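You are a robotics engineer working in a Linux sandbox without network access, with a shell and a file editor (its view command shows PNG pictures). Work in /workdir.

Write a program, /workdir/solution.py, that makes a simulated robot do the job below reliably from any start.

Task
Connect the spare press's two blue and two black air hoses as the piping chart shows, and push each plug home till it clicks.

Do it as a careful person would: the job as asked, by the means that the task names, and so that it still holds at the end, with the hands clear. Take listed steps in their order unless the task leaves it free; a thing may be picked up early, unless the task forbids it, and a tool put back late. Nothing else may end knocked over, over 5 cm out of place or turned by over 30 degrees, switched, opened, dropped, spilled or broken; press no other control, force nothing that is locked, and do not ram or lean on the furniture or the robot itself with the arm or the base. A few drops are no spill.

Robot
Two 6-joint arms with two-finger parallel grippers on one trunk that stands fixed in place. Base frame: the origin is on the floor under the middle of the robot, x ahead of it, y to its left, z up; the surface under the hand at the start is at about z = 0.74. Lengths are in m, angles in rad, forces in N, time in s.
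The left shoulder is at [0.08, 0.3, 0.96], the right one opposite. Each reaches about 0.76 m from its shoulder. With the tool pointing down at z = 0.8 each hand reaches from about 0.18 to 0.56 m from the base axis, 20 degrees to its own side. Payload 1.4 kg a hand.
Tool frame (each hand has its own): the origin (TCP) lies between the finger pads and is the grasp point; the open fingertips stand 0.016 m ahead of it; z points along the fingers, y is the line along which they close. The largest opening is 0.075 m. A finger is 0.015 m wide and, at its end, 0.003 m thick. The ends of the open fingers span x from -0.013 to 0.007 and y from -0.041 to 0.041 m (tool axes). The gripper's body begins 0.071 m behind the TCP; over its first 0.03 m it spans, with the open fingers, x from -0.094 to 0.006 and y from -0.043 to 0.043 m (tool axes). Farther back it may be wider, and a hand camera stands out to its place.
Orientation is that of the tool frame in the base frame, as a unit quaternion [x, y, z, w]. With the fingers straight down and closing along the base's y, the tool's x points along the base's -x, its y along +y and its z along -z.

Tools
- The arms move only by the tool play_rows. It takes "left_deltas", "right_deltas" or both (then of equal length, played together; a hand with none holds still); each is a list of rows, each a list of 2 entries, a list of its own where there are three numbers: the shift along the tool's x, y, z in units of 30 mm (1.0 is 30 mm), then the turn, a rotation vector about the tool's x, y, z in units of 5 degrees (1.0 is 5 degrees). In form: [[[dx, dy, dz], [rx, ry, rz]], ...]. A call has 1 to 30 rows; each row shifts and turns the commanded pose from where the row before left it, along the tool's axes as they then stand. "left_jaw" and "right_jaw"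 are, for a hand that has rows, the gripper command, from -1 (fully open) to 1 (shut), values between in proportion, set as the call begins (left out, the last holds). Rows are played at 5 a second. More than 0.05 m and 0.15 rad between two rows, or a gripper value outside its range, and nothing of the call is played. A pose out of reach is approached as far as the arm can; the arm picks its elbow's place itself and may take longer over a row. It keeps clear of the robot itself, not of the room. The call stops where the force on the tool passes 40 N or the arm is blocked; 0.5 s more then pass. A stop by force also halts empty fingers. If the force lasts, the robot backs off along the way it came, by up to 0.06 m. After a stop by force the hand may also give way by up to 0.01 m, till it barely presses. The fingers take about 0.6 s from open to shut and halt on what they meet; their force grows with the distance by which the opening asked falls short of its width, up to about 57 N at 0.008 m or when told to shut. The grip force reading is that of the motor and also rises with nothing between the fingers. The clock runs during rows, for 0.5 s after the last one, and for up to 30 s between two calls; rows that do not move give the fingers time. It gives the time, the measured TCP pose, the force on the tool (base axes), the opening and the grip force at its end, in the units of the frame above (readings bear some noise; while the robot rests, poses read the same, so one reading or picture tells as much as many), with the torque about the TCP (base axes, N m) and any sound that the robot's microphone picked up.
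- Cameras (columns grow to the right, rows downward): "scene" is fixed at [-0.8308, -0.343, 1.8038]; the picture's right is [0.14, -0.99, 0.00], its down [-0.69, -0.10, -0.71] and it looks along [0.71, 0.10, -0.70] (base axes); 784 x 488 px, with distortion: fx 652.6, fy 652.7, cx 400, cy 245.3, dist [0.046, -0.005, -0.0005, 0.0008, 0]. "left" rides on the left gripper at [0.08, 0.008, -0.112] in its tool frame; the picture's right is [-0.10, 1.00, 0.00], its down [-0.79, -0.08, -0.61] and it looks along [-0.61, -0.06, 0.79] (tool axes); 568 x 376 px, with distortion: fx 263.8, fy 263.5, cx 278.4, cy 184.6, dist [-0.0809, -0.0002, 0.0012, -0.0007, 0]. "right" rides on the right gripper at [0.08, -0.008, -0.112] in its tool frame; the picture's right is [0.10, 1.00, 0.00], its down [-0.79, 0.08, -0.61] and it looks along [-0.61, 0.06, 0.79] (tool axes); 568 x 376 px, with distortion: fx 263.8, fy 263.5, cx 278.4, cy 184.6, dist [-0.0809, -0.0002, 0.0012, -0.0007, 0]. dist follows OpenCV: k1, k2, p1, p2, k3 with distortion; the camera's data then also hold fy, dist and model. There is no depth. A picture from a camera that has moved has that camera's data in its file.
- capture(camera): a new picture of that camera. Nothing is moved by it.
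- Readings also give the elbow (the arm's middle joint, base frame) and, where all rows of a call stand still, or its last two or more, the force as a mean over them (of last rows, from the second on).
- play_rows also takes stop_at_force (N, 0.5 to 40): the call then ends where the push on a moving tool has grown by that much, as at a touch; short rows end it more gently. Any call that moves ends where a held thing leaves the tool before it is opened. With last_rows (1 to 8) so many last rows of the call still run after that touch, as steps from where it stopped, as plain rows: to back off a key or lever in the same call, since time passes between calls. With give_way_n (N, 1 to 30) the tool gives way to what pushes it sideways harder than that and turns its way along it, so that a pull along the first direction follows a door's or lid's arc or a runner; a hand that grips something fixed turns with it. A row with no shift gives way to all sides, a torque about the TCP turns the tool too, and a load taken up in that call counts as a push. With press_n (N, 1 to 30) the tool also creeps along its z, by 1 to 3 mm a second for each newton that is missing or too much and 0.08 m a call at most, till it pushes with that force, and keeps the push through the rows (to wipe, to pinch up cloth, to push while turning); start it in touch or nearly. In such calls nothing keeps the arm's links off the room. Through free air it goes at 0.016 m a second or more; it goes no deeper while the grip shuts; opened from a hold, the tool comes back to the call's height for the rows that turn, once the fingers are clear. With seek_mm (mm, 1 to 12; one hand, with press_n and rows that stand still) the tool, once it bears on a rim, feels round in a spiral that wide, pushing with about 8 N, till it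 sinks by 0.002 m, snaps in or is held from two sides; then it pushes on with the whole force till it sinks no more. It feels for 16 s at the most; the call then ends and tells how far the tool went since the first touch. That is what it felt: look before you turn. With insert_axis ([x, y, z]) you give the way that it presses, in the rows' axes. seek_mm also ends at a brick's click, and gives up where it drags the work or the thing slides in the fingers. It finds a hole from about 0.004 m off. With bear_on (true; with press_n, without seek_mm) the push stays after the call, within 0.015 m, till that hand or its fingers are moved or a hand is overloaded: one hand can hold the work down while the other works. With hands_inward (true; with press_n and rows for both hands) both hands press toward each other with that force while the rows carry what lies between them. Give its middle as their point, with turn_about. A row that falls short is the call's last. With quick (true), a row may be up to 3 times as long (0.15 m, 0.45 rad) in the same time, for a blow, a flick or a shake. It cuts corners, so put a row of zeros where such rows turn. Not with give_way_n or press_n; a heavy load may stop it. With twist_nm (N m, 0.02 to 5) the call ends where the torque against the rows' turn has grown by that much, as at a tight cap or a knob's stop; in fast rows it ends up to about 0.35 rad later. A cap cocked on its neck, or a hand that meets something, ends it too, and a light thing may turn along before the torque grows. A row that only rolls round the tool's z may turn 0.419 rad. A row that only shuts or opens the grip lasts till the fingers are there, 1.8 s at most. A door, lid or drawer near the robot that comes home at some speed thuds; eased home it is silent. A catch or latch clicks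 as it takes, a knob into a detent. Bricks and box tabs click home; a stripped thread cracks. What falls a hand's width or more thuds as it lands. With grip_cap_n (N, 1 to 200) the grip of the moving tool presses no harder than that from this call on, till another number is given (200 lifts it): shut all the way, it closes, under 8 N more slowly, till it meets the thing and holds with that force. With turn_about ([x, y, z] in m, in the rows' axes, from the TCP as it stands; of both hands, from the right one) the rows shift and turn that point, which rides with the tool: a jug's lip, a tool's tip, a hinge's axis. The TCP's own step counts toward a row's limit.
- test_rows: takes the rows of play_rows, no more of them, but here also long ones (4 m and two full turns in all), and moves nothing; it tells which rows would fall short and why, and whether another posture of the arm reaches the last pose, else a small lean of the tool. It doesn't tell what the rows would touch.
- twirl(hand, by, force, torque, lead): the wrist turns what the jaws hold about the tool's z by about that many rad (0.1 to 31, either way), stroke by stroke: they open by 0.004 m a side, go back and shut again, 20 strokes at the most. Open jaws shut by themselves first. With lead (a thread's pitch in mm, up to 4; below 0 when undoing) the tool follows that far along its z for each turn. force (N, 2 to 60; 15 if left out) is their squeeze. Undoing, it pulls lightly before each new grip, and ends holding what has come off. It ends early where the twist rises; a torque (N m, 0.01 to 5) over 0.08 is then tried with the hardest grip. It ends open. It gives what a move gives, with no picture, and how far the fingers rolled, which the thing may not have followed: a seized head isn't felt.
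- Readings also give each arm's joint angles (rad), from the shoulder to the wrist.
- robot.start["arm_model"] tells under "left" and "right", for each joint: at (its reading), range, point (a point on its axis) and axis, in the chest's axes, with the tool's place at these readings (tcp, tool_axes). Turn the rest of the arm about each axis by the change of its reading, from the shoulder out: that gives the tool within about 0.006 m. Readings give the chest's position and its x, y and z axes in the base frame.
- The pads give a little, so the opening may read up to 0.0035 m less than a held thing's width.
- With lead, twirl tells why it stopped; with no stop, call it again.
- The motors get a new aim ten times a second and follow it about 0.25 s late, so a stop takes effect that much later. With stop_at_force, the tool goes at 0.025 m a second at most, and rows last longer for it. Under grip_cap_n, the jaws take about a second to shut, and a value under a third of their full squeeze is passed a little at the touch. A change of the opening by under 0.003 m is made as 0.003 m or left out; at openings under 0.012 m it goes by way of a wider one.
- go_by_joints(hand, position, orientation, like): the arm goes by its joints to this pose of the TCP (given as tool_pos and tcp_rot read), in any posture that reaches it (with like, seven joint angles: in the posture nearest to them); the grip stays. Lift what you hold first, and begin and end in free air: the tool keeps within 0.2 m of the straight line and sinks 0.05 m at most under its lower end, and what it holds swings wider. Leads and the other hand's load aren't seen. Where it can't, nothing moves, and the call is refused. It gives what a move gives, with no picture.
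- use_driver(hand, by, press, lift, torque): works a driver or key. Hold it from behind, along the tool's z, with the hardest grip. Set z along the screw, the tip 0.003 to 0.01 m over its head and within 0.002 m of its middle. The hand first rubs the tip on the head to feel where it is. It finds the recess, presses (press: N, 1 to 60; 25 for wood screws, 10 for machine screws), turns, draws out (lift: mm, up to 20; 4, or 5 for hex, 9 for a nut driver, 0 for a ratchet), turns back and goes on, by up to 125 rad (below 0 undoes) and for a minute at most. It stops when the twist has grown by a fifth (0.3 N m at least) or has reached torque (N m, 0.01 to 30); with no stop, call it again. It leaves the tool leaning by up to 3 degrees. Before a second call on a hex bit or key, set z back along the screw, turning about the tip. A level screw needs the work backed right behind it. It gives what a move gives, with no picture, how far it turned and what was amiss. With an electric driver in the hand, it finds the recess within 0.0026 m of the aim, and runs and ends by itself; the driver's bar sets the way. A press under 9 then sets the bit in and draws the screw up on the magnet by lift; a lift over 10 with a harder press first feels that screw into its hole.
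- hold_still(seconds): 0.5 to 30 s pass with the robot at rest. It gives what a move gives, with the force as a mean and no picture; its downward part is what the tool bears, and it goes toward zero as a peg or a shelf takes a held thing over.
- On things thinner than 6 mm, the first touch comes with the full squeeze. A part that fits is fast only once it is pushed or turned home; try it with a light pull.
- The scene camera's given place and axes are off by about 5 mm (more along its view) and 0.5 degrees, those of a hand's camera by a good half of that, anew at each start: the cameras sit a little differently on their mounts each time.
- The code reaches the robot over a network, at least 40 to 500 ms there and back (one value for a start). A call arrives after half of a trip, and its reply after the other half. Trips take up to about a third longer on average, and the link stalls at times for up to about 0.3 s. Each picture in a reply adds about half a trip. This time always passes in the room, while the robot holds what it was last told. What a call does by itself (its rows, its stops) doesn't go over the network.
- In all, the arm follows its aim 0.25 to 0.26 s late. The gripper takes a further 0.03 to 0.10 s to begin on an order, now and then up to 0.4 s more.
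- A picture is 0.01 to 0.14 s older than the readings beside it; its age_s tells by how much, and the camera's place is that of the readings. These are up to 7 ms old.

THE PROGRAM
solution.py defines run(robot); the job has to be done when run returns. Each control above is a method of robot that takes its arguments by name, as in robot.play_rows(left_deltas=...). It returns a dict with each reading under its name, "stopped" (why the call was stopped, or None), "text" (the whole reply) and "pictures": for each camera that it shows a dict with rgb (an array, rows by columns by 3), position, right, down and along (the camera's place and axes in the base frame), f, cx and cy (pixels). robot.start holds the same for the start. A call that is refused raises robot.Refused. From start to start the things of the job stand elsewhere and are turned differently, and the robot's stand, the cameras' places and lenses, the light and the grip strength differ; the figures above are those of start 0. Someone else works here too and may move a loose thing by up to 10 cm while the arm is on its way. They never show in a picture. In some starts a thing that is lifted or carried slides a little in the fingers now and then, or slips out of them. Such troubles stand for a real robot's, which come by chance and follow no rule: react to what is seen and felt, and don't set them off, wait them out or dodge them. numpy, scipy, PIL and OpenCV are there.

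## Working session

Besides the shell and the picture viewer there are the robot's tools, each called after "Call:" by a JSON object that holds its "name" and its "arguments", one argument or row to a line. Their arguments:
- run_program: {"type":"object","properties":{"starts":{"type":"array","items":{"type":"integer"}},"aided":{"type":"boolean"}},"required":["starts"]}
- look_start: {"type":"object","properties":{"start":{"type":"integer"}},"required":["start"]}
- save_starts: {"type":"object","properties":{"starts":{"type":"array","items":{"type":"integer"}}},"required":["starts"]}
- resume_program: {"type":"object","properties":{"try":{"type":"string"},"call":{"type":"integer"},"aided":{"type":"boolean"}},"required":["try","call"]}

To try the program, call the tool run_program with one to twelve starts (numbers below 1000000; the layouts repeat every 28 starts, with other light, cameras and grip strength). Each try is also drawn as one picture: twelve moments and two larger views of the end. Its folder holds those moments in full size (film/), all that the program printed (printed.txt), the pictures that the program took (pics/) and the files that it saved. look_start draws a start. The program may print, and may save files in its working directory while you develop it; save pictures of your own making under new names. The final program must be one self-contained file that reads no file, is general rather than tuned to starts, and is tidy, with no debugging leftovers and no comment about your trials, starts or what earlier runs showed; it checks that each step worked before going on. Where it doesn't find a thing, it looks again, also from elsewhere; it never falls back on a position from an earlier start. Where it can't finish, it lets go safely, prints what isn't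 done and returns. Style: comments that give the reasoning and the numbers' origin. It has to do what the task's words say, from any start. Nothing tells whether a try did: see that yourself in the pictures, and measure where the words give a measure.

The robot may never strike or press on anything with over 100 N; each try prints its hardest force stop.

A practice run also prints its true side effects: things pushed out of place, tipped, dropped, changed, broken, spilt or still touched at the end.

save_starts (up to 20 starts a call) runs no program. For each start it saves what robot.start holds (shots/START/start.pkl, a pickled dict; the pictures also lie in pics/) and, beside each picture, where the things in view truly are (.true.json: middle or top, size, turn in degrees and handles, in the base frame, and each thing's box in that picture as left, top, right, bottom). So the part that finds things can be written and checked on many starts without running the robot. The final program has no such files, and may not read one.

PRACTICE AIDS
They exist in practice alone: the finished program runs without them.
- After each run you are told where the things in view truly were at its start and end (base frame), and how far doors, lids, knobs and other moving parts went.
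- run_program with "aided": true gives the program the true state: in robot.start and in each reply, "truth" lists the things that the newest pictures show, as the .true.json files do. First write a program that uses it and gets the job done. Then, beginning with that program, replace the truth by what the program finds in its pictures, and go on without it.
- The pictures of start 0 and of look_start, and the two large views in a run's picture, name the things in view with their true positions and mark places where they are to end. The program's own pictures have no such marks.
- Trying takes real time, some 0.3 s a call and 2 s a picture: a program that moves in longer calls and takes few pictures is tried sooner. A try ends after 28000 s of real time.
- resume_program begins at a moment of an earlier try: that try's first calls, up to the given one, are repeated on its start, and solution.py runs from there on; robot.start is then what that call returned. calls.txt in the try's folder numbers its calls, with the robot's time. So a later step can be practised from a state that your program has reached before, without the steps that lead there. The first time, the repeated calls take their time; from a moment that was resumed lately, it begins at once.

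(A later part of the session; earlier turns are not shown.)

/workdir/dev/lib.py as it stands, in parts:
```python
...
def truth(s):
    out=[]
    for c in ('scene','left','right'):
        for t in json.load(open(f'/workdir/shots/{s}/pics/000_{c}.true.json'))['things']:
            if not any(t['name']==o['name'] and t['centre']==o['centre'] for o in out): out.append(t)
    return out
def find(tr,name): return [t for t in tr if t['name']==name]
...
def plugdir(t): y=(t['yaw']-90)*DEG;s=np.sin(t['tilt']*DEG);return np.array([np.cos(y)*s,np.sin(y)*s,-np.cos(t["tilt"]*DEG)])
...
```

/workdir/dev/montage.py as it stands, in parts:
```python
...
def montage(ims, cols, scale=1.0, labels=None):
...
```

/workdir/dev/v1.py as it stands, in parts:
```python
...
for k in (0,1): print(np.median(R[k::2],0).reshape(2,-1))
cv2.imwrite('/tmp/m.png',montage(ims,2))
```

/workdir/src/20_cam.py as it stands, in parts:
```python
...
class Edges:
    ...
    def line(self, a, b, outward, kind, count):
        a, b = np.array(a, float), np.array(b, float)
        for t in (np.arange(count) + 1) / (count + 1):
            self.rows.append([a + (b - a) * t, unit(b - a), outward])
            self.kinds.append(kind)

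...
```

```bash
cd /workdir; cat dev/explib.py dev/lib2.py dev/pm.py dev/e13.py
```

```text
import time, pickle, numpy as np, cv2
from scipy.spatial.transform import Rotation as Rot
np.set_printoptions(precision=4,suppress=True,linewidth=200)
def unit(v): v=np.asarray(v,float); return v/np.linalg.norm(v)
def pose(R,p):
    T=np.eye(4);T[:3,:3]=R;T[:3,3]=p;return T
def rx(a): return Rot.from_rotvec([a,0,0]).as_matrix()
def ry(a): return Rot.from_rotvec([0,a,0]).as_matrix()
def rz(a): return Rot.from_rotvec([0,0,a]).as_matrix()
D=np.pi/180
DOWN=np.diag([-1.,1,-1])
def tool(yaw,pitch=0,roll=0):
    # yaw: heading of -x tool; pitch>0: fingers lean forward
    return rz(yaw)@rx(roll)@ry(-pitch)@DOWN
class Arm:
    def __init__(s,robot,hand):
        s.r=robot;s.h=hand;s.last=robot.start;s.cmd=s.T();s.log=[]
    def T(s,r=None):
        r=r or s.last
        return pose(Rot.from_quat(r[s.h+'_tcp_rot']).as_matrix(),r[s.h+'_tool_pos'])
    def rows(s,T,step=0.03,turn=0.12,n=None):
        A=s.cmd
        rv=Rot.from_matrix(A[:3,:3].T@T[:3,:3]).as_rotvec();d=T[:3,3]-A[:3,3]
        n=n or int(max(1,np.ceil(np.linalg.norm(d)/step),np.ceil(np.linalg.norm(rv)/turn)))
        out=[]
        for i in range(n):
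            R=A[:3,:3]@Rot.from_rotvec(rv*i/n).as_matrix()
            out.append([list(map(float,R.T@d/n/0.03)),list(map(float,rv/n/(5*D)))])
        return out
    def play(s,rows,jaw=None,**k):
        for i in range(0,len(rows),30):
            a={s.h+'_deltas':rows[i:i+30]}
            if jaw is not None: a[s.h+'_jaw']=jaw
            s.last=s.r.play_rows(**a,**k)
            if s.last['stopped']: print('STOP',s.last['stopped']); break
        return s.last
    def move(s,T,jaw=None,step=0.03,n=None,rest=0,**k):
        r=s.play(s.rows(T,step,n=n)+[[[0,0,0],[0,0,0]]]*rest,jaw,**k); s.cmd=T.copy(); return r
    def go(s,T):
        s.last=s.r.go_by_joints(hand=s.h,position=list(map(float,T[:3,3])),orientation=list(map(float,Rot.from_matrix(T[:3,:3]).as_quat()))); s.cmd=T.copy()
    def err(s):
        T=s.T();return (T[:3,3]-s.cmd[:3,3])*1000,Rot.from_matrix(T[:3,:3]@s.cmd[:3,:3].T).as_rotvec()/D
    def snap(s,tag='',cam=None):
        r=s.r.capture(camera=cam or s.h);p=r['pictures'][cam or s.h]
        s.log.append(dict(tag=tag,pic=p,read={k:v for k,v in s.last.items() if k not in('pictures','text','truth')},truth=r.get('truth'),cmd=s.cmd.copy()))
        return p
    def save(s,name): pickle.dump(s.log,open(name,'wb'))
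def find(truth,name): return [t for t in truth if t['name']==name]
def pressT(t): return pose(rz(t['yaw']*D),[t['centre'][0],t['centre'][1],0.74])
Z=[[0,0,0],[0,0,0]]
def extra(r): return [l for l in r['text'].split('\n') if not l.startswith(('left_','right_','chest','time')) and 'allow a turn' not in l]
def rep(a,tag=''):
    e=a.err();h=a.h;r=a.last
    print(tag,'p',a.T()[:3,3],'e',e[0].round(1),e[1].round(1),'F',r[h+'_force'],'w',r[h+'_width'],r[h+'_finger_force'],extra(r))
def plugs(tr,name): return [(t['centre'],t['yaw'],t['tilt']) for t in tr if t['name']==name]
SIDE={'left':1,'right':-1}
UP,FA,FB=0.264,0.245,0.06
WT=np.array([0.044,0,0.1663])
def canon(h,q):
    s=SIDE[h];return np.array([-s*q[0],q[1],q[3],q[4],s*(q[5]-np.pi/2),s*q[6]])
def chain(h,q):
    R=rz(q[0]);p=np.array([.06,SIDE[h]*.3,.96]);ax=[R[:,2]];pt=[p]
    for a,l in ((q[1],(.02,0,0)),(q[2]-np.pi/2,(0,0,UP)),(q[3]-np.pi/2,(FA,0,FB))):
        p=p+R@l;R=R@ry(a);ax.append(R[:,1]);pt.append(p)
    p=p+R@[0,0,-.074];R=R@rx(q[4]);ax.append(R[:,0]);pt.append(p)
    R=R@rz(q[5]);ax.append(R[:,2]);pt.append(p)
    R=R@DOWN
    return pose(R,p+R@WT),np.array(ax),np.array(pt)
def fk(h,q): return chain(h,q)[0]
def jac(h,q):
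    T,ax,pt=chain(h,q);return np.vstack([np.cross(ax,T[:3,3]-pt).T,ax.T])
def ik(h,T):
    W=T[:3,3]-T[:3,:3]@WT-[.06,SIDE[h]*.3,.96];th=np.arctan2(W[1],W[0])
    f,a,c=Rot.from_matrix(rz(-th)@T[:3,:3]@DOWN).as_euler('YXZ')
    r,z=np.hypot(W[0],W[1])-.02+.074*np.sin(f),W[2]+.074*np.cos(f)
    L=np.hypot(FA,FB);d=np.hypot(r,z);k=(d*d-UP*UP-L*L)/(2*UP*L)
    if abs(k)>1:return None
    e=np.arccos(k);q2=np.arctan2(r,z)-np.arctan2(L*np.sin(e),UP+L*np.cos(e));q4=e+np.arctan2(FB,FA)
    return np.array([th,q2,q4,f-q2-q4+np.pi,a,c])
DB=np.array([5,14,12,12,12,12])*1e-3
def qnow(a):
    q=canon(a.h,a.last[a.h+'_joint angles']);J=jac(a.h,q)[:3]
    return q+np.linalg.pinv(J,rcond=.05)@(np.array(a.last[a.h+'_tool_pos'])-fk(a.h,q)[:3,3])
def settle(a,T,tol=.0007,n=6,point=np.zeros(3),verbose=False):
    qt=ik(a.h,T)
    for it in range(n):
        q=qnow(a);M=fk(a.h,q);dq=qt-q;e=ik(a.h,a.cmd)-q
        ep=(T[:3,3]+T[:3,:3]@point)-(M[:3,3]+M[:3,:3]@point)
        if verbose: print('   ',(ep*1e3).round(1),(dq*1e3).round().astype(int),(e*1e3).round().astype(int))
        if np.linalg.norm(ep)<tol and np.abs(dq).max()<.02: return it
        lever=np.maximum(np.linalg.norm(jac(a.h,q)[:3],axis=0),.05)
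        mv=np.abs(dq)*lever>tol*.4;s=np.sign(dq)
        off=np.where(mv,s*np.clip(e*s,.75*DB,2.5*DB),e*.5)
        off=np.where(np.abs(dq)>.03,s*.75*DB,off)
        a.move(fk(a.h,q+np.where(mv,dq,0)+off),step=.015)
    return n
def near(tr,name,p): return min(find(tr,name),key=lambda t:np.linalg.norm(np.array(t['centre'])-p))
def plugdir(t): y=(t['yaw']-90)*D;s=np.sin(t['tilt']*D);return np.array([np.cos(y)*s,np.sin(y)*s,-np.cos(t["tilt"]*D)])
def look(a,name,p):
    a.snap('l');return near(a.log[-1]['truth'],name,p)
def grasp(a,t,name,pit):
    c=np.array(t['centre']);d=plugdir(t);yaw=np.arctan2(d[1],d[0]);R=tool(yaw,pit*D);d=unit([d[0],d[1],0])
    g=c-d*.007+[0,0,.012]
    a.move(pose(R,g+[0,0,.06]),jaw=0.1,rest=1)
    a.move(pose(R,g+[0,0,.02]));settle(a,pose(R,g+[0,0,.015]),.002)
    settle(a,pose(R,g),.0015,3)
    a.play([Z]*2,press_n=3,insert_axis=list(R.T@[0,0,-1.]));rep(a,'touch');a.cmd=a.T()
    a.play([Z]*4,jaw=1);rep(a,'shut');inhand(a,name)
    a.move(pose(R,g+[0,0,.02]));inhand(a,name)
    a.move(pose(R,g+[0,0,.07]));inhand(a,name)
def inhand(a,name):
    t=look(a,name,a.T()[:3,3]);d=plugdir(t);M=a.T();print('   inhand',(M[:3,:3].T@(t['centre']-M[:3,3])*1e3).round(1),(M[:3,:3].T@d).round(3),t['tilt'])
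def resync(a):
    a.go(a.T())
def state(a,name,mouth,P,tag=''):
    t=look(a,name,a.T()[:3,3]);d=plugdir(t);tip=np.array(t['centre'])+d*.02
    M=a.T();pt=M[:3,:3].T@(tip-M[:3,3]);print(tag,'tip',((tip-mouth)@P[:3,:3]*1e3).round(1),'dir',(d@P[:3,:3]).round(3),'inhand',pt,(M[:3,:3].T@d).round(3),[x['centre'][:2] for x in find(a.log[-1]['truth'],'spare press')])
    return d,tip,pt

def jrep(a,tag=''):
    q=qnow(a);qc=ik(a.h,a.cmd);r=a.last;W=np.r_[r[a.h+'_force'],r[a.h+'_ft_torque']]
    print(tag,'e',((qc-q)*1e3).round(),'tau',(-jac(a.h,q).T@W).round(2),'F',W[:3],extra(r))


K=np.array([80,80,80,10,10,10.])
def tipof(a,name,mouth,P):
    t=look(a,name,a.T()[:3,3]);d=plugdir(t);tip=np.array(t['centre'])+d*.02;M=a.T()
    return (tip-mouth)@P[:3,:3]*1e3,d@P[:3,:3],M[:3,:3].T@(tip-M[:3,3]),d
def align(a,name,mouth,P,off,ang=np.zeros(3)):
    ax=Rot.from_rotvec(P[:3,:3]@ang).as_matrix()@P[:3,1]
    for back in (.006,.002):
        _,_,pt,d=tipof(a,name,mouth,P);M=a.T()
        w=np.cross(d,ax);n=np.linalg.norm(w);w*=min(1,.2/(n+1e-9))*(n>.025)
        Rn=Rot.from_rotvec(w).as_matrix()@M[:3,:3]
        T=pose(Rn,mouth+P[:3,:3]@off-P[:3,1]*back-Rn@pt);settle(a,T,point=pt,n=5)
    return T,pt
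def push(a,T0,pt,ax,F,down=0,lead=.002):
    q=qnow(a);T=fk(a.h,q);f=ax*F-[0,0,down];W=np.r_[f,np.cross(T[:3,:3]@pt,f)]
    s=ax@(T[:3,3]+T[:3,:3]@pt-T0[:3,3]-T0[:3,:3]@pt);G=T0.copy();G[:3,3]+=ax*(s+lead)
    a.move(fk(a.h,ik(a.h,G)+jac(a.h,q).T@W/K),step=.012)
import sys; sys.path.insert(0,'/workdir/dev')
from explib import *
from scipy.optimize import least_squares
from scipy.ndimage import map_coordinates
G0={'pz': 0.0162, 'bx0': 0.1267, 'bx1': 0.1998, 'by0': -0.0449, 'by1': 0.0527, 'bz': 0.0673, 'vx': 0.0726, 'vy1': -0.0046, 'la': 0.1852, 'lb': 0.144, 'l1': 0.0525, 'l2': 0.0176, 'lw': 0.0112, 'ly0': -0.041, 'ly1': -0.022, 'nx0': 0.1305, 'nx1': 0.1981, 'ny0': 0.0031, 'ny1': 0.0232, 'py': -0.0582, 'pzz': 0.0467, 'kx': 0.0217, 'ky0': -0.017, 'ky1': -0.0032,'kz':.094,'br':.0025,'rr':.0075,'hx':.21,'hy':.065,'pb':0.0}
def camT(p): return pose(np.array([p['right'],p['down'],p['along']]).T,p['position'])
def proj(p,C,X):
    c=(X-C[:3,3])@C[:3,:3]
    x,y=c[...,0]/c[...,2],c[...,1]/c[...,2]
    k1,k2,p1,p2,k3=p['dist']; r2=x*x+y*y
    d=1+k1*r2+k2*r2*r2+k3*r2**3
    return np.stack([p['f']*(x*d+2*p1*x*y+p2*(r2+2*x*x))+p['cx'],p['fy']*(y*d+p1*(r2+2*y*y)+2*p2*x*y)+p['cy']],-1)
def model(d):
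    g=type('g',(),d);X=[];N=[];K=[];Tg=[]
    def seg(a,b,out,kind,n):
        a,b=np.array(a,float),np.array(b,float)
        for t in (np.arange(n)+1)/(n+1): X.append(a+(b-a)*t);N.append(out);K.append(kind);Tg.append(unit(b-a))
    def rect(x0,x1,y0,y1,z,kind,nx,ny):
        seg((x0,y0,z),(x1,y0,z),(0,-1,0),kind,nx);seg((x0,y1,z),(x1,y1,z),(0,1,0),kind,nx)
        seg((x0,y0,z),(x0,y1,z),(-1,0,0),kind,ny);seg((x1,y0,z),(x1,y1,z),(1,0,0),kind,ny)
    for s in (-1,1):
        for x in (g.la,g.lb,g.l1,g.l2):
            rect(s*x-g.lw,s*x+g.lw,g.ly0,g.ly1,g.bz,0,5,4)
            for a in np.arange(8)*np.pi/4:
                o=np.array([np.cos(a),0,np.sin(a)]);t=np.array([-o[2],0,o[0]])
                X.append(np.array([s*x,g.py,g.pzz])+g.br*o);N.append(o);K.append(3);Tg.append(t)
            for a in np.radians([200,235,270,305,340]):
                o=np.array([np.cos(a),0,np.sin(a)]);t=np.array([-o[2],0,o[0]])
                X.append(np.array([s*x,g.py+.001,g.pzz])+g.rr*o);N.append(o);K.append(4);Tg.append(t)
        a,b=sorted((s*g.nx0,s*g.nx1));rect(a,b,g.ny0,g.ny1,g.bz,1,10,3)
        seg((s*g.hx,-g.hy,g.pz),(s*g.hx,g.hy,g.pz),(s,0,0),2,10)
    seg((-g.hx,-g.hy,g.pz),(g.hx,-g.hy,g.pz),(0,-1,0),6,40)
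    seg((-g.hx,-g.hy,g.pb),(g.hx,-g.hy,g.pb),(0,0,-1),2,40)
    seg((-g.hx,g.hy,g.pz),(g.hx,g.hy,g.pz),(0,1,0),2,40)
    seg((-g.kx,g.ky1,g.kz),(g.kx,g.ky1,g.kz),(0,1,0),5,6)
    return np.array(X),np.array(N,float),np.array(Tg),np.array(K)
def boxes(d):
    g=type('g',(),d);e=.0006
    B=[((-g.vx,g.by0,0),(g.vx,g.vy1,g.bz-e)),((-g.kx,g.ky0,0),(g.kx,g.ky1-e,g.kz-e)),((-.21+e,-.065+e,0),(.21-e,.065-e,g.pz-e)),((-.04,.015,0),(.04,.04,.05))]
    for s in (-1,1):
        a,b=sorted((s*g.bx0,s*g.bx1));B.append(((a,g.by0,0),(b,g.by1,g.bz-e)))
        a,b=sorted((s*.106,s*.127));B.append(((a,-.008,0),(b,.05,.085)))
    return np.array(B,float)
def hidden(B,X,c):
    d=c-X;d[np.abs(d)<1e-9]=1e-9
    t0=(B[:,None,0]-X)/d;t1=(B[:,None,1]-X)/d
    lo=np.minimum(t0,t1).max(-1);hi=np.maximum(t0,t1).min(-1)
    return ((hi>np.maximum(lo,0))&(lo<1)).any(0)
def chans(rgb,sig=.7):
    im=cv2.GaussianBlur(rgb.astype(np.float32),(0,0),sig)
    im/=im.mean()/100
    r,g,b=im[...,0],im[...,1],im[...,2];L=(r+g+b)/3
    # each channel is high inside the feature
    return [L,(b-r),(r-g)*1.5+.2*L,-L,(g-b)*1.0-0.3*L,-L,L]
def gripmask(p):
    im=cv2.GaussianBlur(p['rgb'].astype(np.float32),(0,0),1)
    m=(im.max(2)<np.percentile(im[330:360,200:380].max(2),90)*1.25+8)&(im[...,1]-im[...,0]<12)
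    m=cv2.morphologyEx(m.astype(np.uint8),cv2.MORPH_OPEN,np.ones((3,3)))
    n,l=cv2.connectedComponents(m);k=np.bincount(l[330:360,200:380].ravel(),minlength=2);k[0]=0
    m=(l==k.argmax()).astype(np.uint8)
    m=cv2.morphologyEx(m,cv2.MORPH_CLOSE,np.ones((9,9)))
    return cv2.dilate(m,np.ones((7,7)))>0
def geom(p,C,M,B,mask):
    X,N,Tg,K=M
    uv=proj(p,C,X);t=proj(p,C,X+Tg*1e-4)-uv;t/=np.linalg.norm(t,axis=1,keepdims=True)
    n=np.c_[t[:,1],-t[:,0]];n*=np.sign(((proj(p,C,X+N*1e-4)-uv)*n).sum(1))[:,None]
    H,W=p['rgb'].shape[:2]
    ok=(uv[:,0]>3)&(uv[:,0]<W-4)&(uv[:,1]>3)&(uv[:,1]<H-4)&~hidden(B,X,C[:3,3])&(((X-C[:3,3])@C[:3,2])>.03)
    v=C[:3,3]-X;v/=np.linalg.norm(v,axis=1,keepdims=True)
    ok&=~(np.isin(K,(3,4))&(-v[:,1]<.4))
    ok&=~(np.isin(K,(0,1))&(v[:,2]<.3))
    ok&=~((K==2)&(np.abs(N[:,0])>0)&((v*N).sum(1)>0))
    ok&=~((K==2)&(N[:,2]<0)&(v[:,1]>0))
    if mask is not None: ok=ok&~mask[uv[:,1].round().astype(int).clip(0,H-1),uv[:,0].round().astype(int).clip(0,W-1)]
    return uv,n,ok
def measure(ch,uv,n,K,rng):
    s=np.arange(-rng-1,rng+1.01,.5);P=uv[:,None]+n[:,None]*s[None,:,None]
    V=np.zeros(P.shape[:2])
    for k in np.unique(K): V[K==k]=map_coordinates(ch[k],[P[K==k,:,1],P[K==k,:,0]],order=1,mode='nearest')
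    g=V[:,:-2]-V[:,2:];s=s[1:-1]
    j=(g*np.exp(-.5*(s/rng)**2))[:,1:-1].argmax(1)+1;i=np.arange(len(j))
    a,b,c=g[i,j-1],g[i,j],g[i,j+1];den=a-2*b+c
    off=s[j]+.25*np.clip((a-c)/np.minimum(den,-1e-6),-2,2)
    return off,b
def step(C,x): return C@pose(Rot.from_rotvec(x[:3]).as_matrix(),x[3:6])
def coarse(p,C,M,B,mask,R=32):
    ch=chans(p['rgb'],1.3);K=M[3];best=(-1e9,)
    gx=np.array([np.gradient(c,axis=1)*~mask for c in ch]);gy=np.array([np.gradient(c,axis=0)*~mask for c in ch])
    H,W=mask.shape
    for a in np.arange(-R,R+1,2.)/264:
      for b in np.arange(-R,R+1,2.)/264:
        C2=step(C,[a,b,0,0,0,0])
        if a==-R/264 and b==a:
            uv,n,ok=geom(p,C,M,B,None);X=M[0][ok];n=n[ok];k=K[ok]
        u=proj(p,C2,X).round().astype(int);u[:,0]=u[:,0].clip(0,W-1);u[:,1]=u[:,1].clip(0,H-1)
        sc=np.clip(-(gx[k,u[:,1],u[:,0]]*n[:,0]+gy[k,u[:,1],u[:,0]]*n[:,1]),-3,6).sum()
        if sc>best[0]:best=(sc,C2)
    return best[1]
def track(p,C,M,B,mask,rngs=(5,4,3,2,1.5,1.5)):
    ch=chans(p['rgb'])
    for rng in rngs:
        uv,n,ok=geom(p,C,M,B,mask);off,st=measure(ch,uv[ok],n[ok],M[3][ok],rng)
        g=st>4;idx=np.flatnonzero(ok)[g];tg=uv[idx]+n[idx]*off[g,None];nn=n[idx]
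        r=least_squares(lambda x:np.r_[((proj(p,step(C,x),M[0][idx])-tg)*nn).sum(1),x*[10,10,10,30,30,30]],np.zeros(6),loss='cauchy',f_scale=rng/4,x_scale=[1,1,1,.3,.3,.3])
        C=step(C,r.x)
    return C,idx,tg,nn,r.fun[:-6]
def draw(p,C,M,B,mask=None,s=3):
    im=cv2.resize(p['rgb'][:,:,::-1],None,fx=s,fy=s,interpolation=cv2.INTER_CUBIC)
    uv,n,ok=geom(p,C,M,B,mask)
    for u in (uv[ok]+.5)*s-.5: cv2.circle(im,tuple((u*8).round().astype(int)),10,(0,0,255),-1,cv2.LINE_AA,3)
    return im
def gn(f,x,scale,iters=5,eps=1e-5,nprior=0):
    x=np.array(x,float)
    for _ in range(iters):
        r=f(x);J=np.array([(f(x+e*eps)-r)/eps for e in np.eye(len(x))]).T
        w=1/(1+(r/scale)**2)
        if nprior:w[-nprior:]=1
        x=x-np.linalg.solve(J.T@(J*w[:,None])+1e-6*np.eye(len(x)),J.T@(w*r))
    return x,f(x)
def track(p,C,M,B,mask,rngs=(6,5,4,3,2,1.5,1.5)):
    ch=chans(p['rgb'])
    for rng in rngs:
        uv,n,ok=geom(p,C,M,B,mask);off,st=measure(ch,uv[ok],n[ok],M[3][ok],rng)
        g=st>4;idx=np.flatnonzero(ok)[g];tg=uv[idx]+n[idx]*off[g,None];nn=n[idx]
        x,r=gn(lambda x:np.r_[((proj(p,step(C,x),M[0][idx])-tg)*nn).sum(1),x*[10,10,10,50,50,50]],np.zeros(6),rng/3,3,nprior=6)
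        C=step(C,x)
    return C,idx,tg,nn,r[:-6]

def run(robot):
    a=Arm(robot,'left');name='black hose plug';a.go(a.T())
    P=pose(rz(-87*D),[.5175,-.001,.74]);ax=P[:3,1]
    mouth=(P@[-.1405,-.059,.046,1])[:3]
    for du,dz in ((0,0),(1.5,0),(3,0),(-1.5,0),(-3,0),(0,1.5),(0,3),(0,-1.5),(0,-3),(4.5,0),(0,4.5)):
        T,pt=align(a,name,mouth,P,np.array([du,0,dz])*1e-3);o=str((du,dz))+' '+str(tipof(a,name,mouth,P)[0].round(1))
        for b in (.002,.004):
            G=T.copy();G[:3,3]+=ax*b;settle(a,G,point=pt,n=1)
        o+=' '+str(tipof(a,name,mouth,P)[0].round(1))
        for F in (3,7,11):
            push(a,T,pt,ax,F);o+=' '+str(tipof(a,name,mouth,P)[0].round(1))
        a.move(a.T(),step=.02);o+=' rel '+str(tipof(a,name,mouth,P)[0].round(1));print(o)
        G=T.copy();G[:3,3]-=ax*.008;a.move(G);settle(a,G,n=2)
    a.save('logl.pkl')
```

View /workdir/start0/pics/000_scene.png

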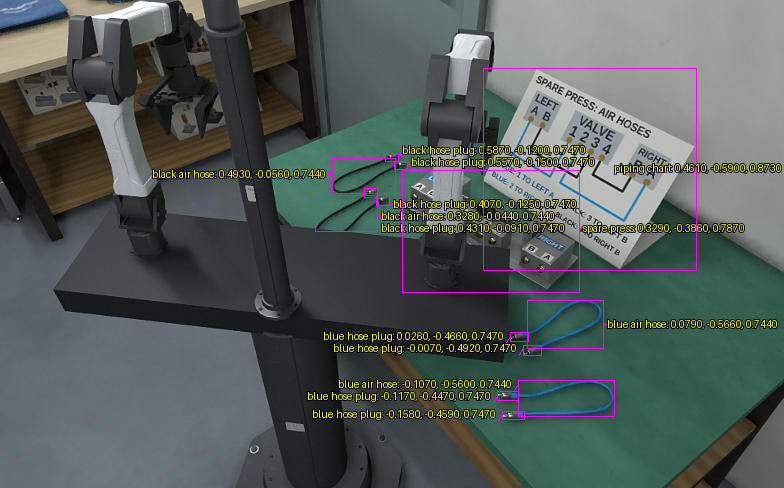

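```bash
cd /workdir; cat dev/layouts.py; cat dev/montage.py; ls shots/0 shots/0/pics; cat shots/2/pics/000_scene.true.json | head -c 3500; ls runs/016_start2 runs/016_start2/film
```

```text
import json,numpy as np,cv2,sys
sys.path.insert(0,'dev')
from montage import montage
def truth(s):
    out=[]
    for c in ('scene','left','right'):
        for t in json.load(open(f'shots/{s}/pics/000_{c}.true.json'))['things']:
            if not any(t['name']==o['name'] and t['centre']==o['centre'] for o in out): out.append(t)
    return out
if __name__=='__main__':
    ims=[]
    S=200
    for s in range(28):
        im=np.full((300,380,3),255,np.uint8)
        P=lambda p:(int(190-p[1]*S),int(200-p[0]*S))
        for y in (.3,-.3):
            cv2.circle(im,P((.06,y)),4,(0,0,255),-1); cv2.circle(im,P((.06,y)),int(.5*S),(200,200,255),1)
        cv2.rectangle(im,P((-.12,.41)),P((.13,-.41)),(150,150,150),1)
        for t in truth(s):
            c=np.array(t['centre'][:2]); col=(255,100,0) if 'blue' in t['name'] else (0,0,0)
            if 'corners' in t:
                cv2.polylines(im,[np.array([P(p) for p in t['corners']])],True,col,1)
            elif 'plug' in t['name']:
                cv2.circle(im,P(c),2,(0,160,0),-1)
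            else:
                a=np.radians(t['yaw']);u=np.array([np.cos(a),np.sin(a)]);v=np.array([-u[1],u[0]])
                cv2.polylines(im,[np.array([P(c+u*i*t['size'][0]/2+v*j*t['size'][1]/2) for i,j in((1,1),(1,-1),(-1,-1),(-1,1))])],True,(0,120,200),1)
        cv2.putText(im,str(s),(5,20),0,.6,(0,0,0),2)
        ims.append(im)
    cv2.imwrite('dev/m.png',montage(ims,5))
import sys, cv2, numpy as np
def montage(ims, cols, scale=1.0, labels=None):
    out=[]
    h=max(i.shape[0] for i in ims); w=max(i.shape[1] for i in ims)
    for k,i in enumerate(ims):
        c=np.zeros((h,w,3),np.uint8); c[:i.shape[0],:i.shape[1]]=i
        c=cv2.resize(c,None,fx=scale,fy=scale,interpolation=cv2.INTER_AREA if scale<1 else cv2.INTER_CUBIC)
        if labels: cv2.putText(c,str(labels[k]),(3,14),0,0.5,(0,255,255),1)
        out.append(c)
    while len(out)%cols: out.append(np.zeros_like(out[0]))
    return np.vstack([np.hstack(out[r:r+cols]) for r in range(0,len(out),cols)])
if __name__=='__main__':
    o,cols,sc=sys.argv[1],int(sys.argv[2]),float(sys.argv[3])
    fs=sys.argv[4:]
    cv2.imwrite(o,montage([cv2.imread(f) for f in fs],cols,sc,[f.split('/')[-1] if 'shots' not in f else f.split('/')[1] for f in fs]))
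shots/0:
pics
start.pkl

shots/0/pics:
000_left.json
000_left.png
000_left.true.json
000_right.json
000_right.png
000_right.true.json
000_scene.json
000_scene.png
000_scene.true.json
{"time_s": 0.0, "things": [{"name": "blue air hose", "centre": [0.35, -0.299, 0.748], "corners": [[0.257, -0.277, 0.747], [0.257, -0.319, 0.747], [0.432, -0.309, 0.754], [0.43, -0.279, 0.75]], "top_z": 0.755, "box": [450, 204, 477, 225]}, {"name": "blue hose plug", "centre": [0.239, -0.319, 0.747], "size": [0.014, 0.014, 0.04], "yaw": -90.0, "tilt": 90, "foot_top_z": [0.737, 0.756], "box": [527, 224, 540, 231]}, {"name": "blue hose plug", "centre": [0.24, -0.276, 0.747], "size": [0.014, 0.014, 0.04], "yaw": -92.0, "tilt": 89, "foot_top_z": [0.737, 0.757], "box": [527, 235, 533, 240]}, {"name": "blue air hose", "centre": [0.419, -0.265, 0.746], "corners": [[0.331, -0.236, 0.746], [0.476, -0.317, 0.743], [0.495, -0.286, 0.744], [0.352, -0.208, 0.748]], "top_z": 0.751, "box": [433, 201, 478, 236]}, {"name": "blue hose plug", "centre": [0.34, -0.195, 0.747], "size": [0.014, 0.014, 0.04], "yaw": -136.0, "tilt": 88, "foot_top_z": [0.737, 0.757], "box": [467, 235, 475, 247]}, {"name": "blue hose plug", "centre": [0.314, -0.23, 0.747], "size": [0.014, 0.014, 0.04], "yaw": -114.0, "tilt": 95, "foot_top_z": [0.736, 0.758]}, {"name": "black air hose", "centre": [0.276, 0.312, 0.744], "corners": [[0.194, 0.319, 0.744], [0.359, 0.266, 0.746], [0.372, 0.302, 0.747], [0.207, 0.353, 0.743]], "top_z": 0.747, "box": [335, 364, 417, 435]}, {"name": "black hose plug", "centre": [0.388, 0.296, 0.747], "size": [0.014, 0.014, 0.04], "yaw": 69.0, "tilt": 91, "foot_top_z": [0.737, 0.757], "box": [323, 362, 338, 376]}, {"name": "black hose plug", "centre": [0.375, 0.258, 0.747], "size": [0.014, 0.014, 0.04], "yaw": 61.0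, "tilt": 95, "foot_top_z": [0.736, 0.758], "box": [342, 350, 355, 367]}, {"name": "black air hose", "centre": [0.393, 0.362, 0.744], "corners": [[0.313, 0.347, 0.744], [0.486, 0.34, 0.746], [0.488, 0.379, 0.747], [0.316, 0.383, 0.743]], "top_z": 0.747, "box": [256, 363, 351, 422]}, {"name": "black hose plug", "centre": [0.506, 0.377, 0.747], "size": [0.014, 0.014, 0.04], "yaw": 85.0, "tilt": 91, "foot_top_z": [0.737, 0.757], "box": [241, 368, 259, 380]}, {"name": "black hose plug", "centre": [0.503, 0.337, 0.747], "size": [0.014, 0.014, 0.04], "yaw": 77.0, "tilt": 95, "foot_top_z": [0.736, 0.758], "box": [257, 353, 274, 367]}, {"name": "spare press", "centre": [0.517, -0.001, 0.787], "size": [0.42, 0.13, 0.094], "yaw": -87.0, "tilt": 0, "foot_top_z": [0.74, 0.834], "box": [279, 195, 424, 330]}, {"name": "piping chart", "centre": [0.72, -0.017, 0.873], "size": [0.42, 0.193, 0.265], "yaw": -91.0, "tilt": 0, "foot_top_z": [0.74, 1.005], "box": [186, 92, 373, 297]}]}runs/016_start2:
calls.txt
film
film.png
logl.pkl
pics
printed.txt
solution.py

runs/016_start2/film:
00_47s.png
01_64s.png
02_83s.png
03_93s.png
04_110s.png
05_130s.png
06_153s.png
07_180s.png
08_211s.png
09_236s.png
10_276s.png
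11_313s.png
```

```bash
cd /workdir; cat > dev/lay2.py <<'E'
from lib import *
ims=[]
S=380
sel=[int(a) for a in sys.argv[1:]] or range(28)
for s in sel:
    im=np.full((470,560,3),255,np.uint8)
    tr=truth(s);pc=find(tr,'spare press')
    cy=np.clip(pc[0]['centre'][1],-.15,.15) if pc else 0
    P=lambda p:(int(280-(p[1]-cy)*S),int(340-p[0]*S))
    for y in (.3,-.3):
        cv2.circle(im,P((.06,y)),17,(0,0,255),1); cv2.circle(im,P((.06,y)),int(.45*S),(200,200,255),1)
    cv2.rectangle(im,P((-.08,.43)),P((.16,-.43)),(150,150,150),1)
    for t in tr:
        c=np.array(t['centre'][:2]); col=(255,100,0) if 'blue' in t['name'] else (0,0,0)
        if 'corners' in t:
            cv2.polylines(im,[np.array([P(p) for p in t['corners']])],True,col,1)
        elif 'plug' in t['name']:
            d=plugdir(t)[:2];cv2.line(im,P(c-.02*d),P(c+.01*d),(0,160,0),4);cv2.line(im,P(c+.01*d),P(c+.03*d),(0,0,255),1)
        else:
            a=np.radians(t['yaw']);u=np.array([np.cos(a),np.sin(a)]);v=np.array([-u[1],u[0]])
            cv2.polylines(im,[np.array([P(c+u*i*t['size'][0]/2+v*j*t['size'][1]/2) for i,j in((1,1),(1,-1),(-1,-1),(-1,1))])],True,(0,120,200),1)
    cv2.putText(im,str(s),(5,20),0,.7,(0,0,0),2);cv2.rectangle(im,(0,0),(559,469),(0,0,0))
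    ims.append(im)
cv2.imwrite('/tmp/m.png',montage(ims,4 if len(ims)>9 else 3))
E
python3 dev/lay2.py 0 3 5 12 14 16 18 20 22 25 27; cp /tmp/m.png /tmp/m1.png;  python3 dev/lay2.py 2 4 6 7 8 10 15 19 23 24; cp /tmp/m.png /tmp/m2.png;python3 dev/lay2.py 1 9 11 13 17 21 26; cp /tmp/m.png /tmp/m3.png
```

```text
(no output)
```

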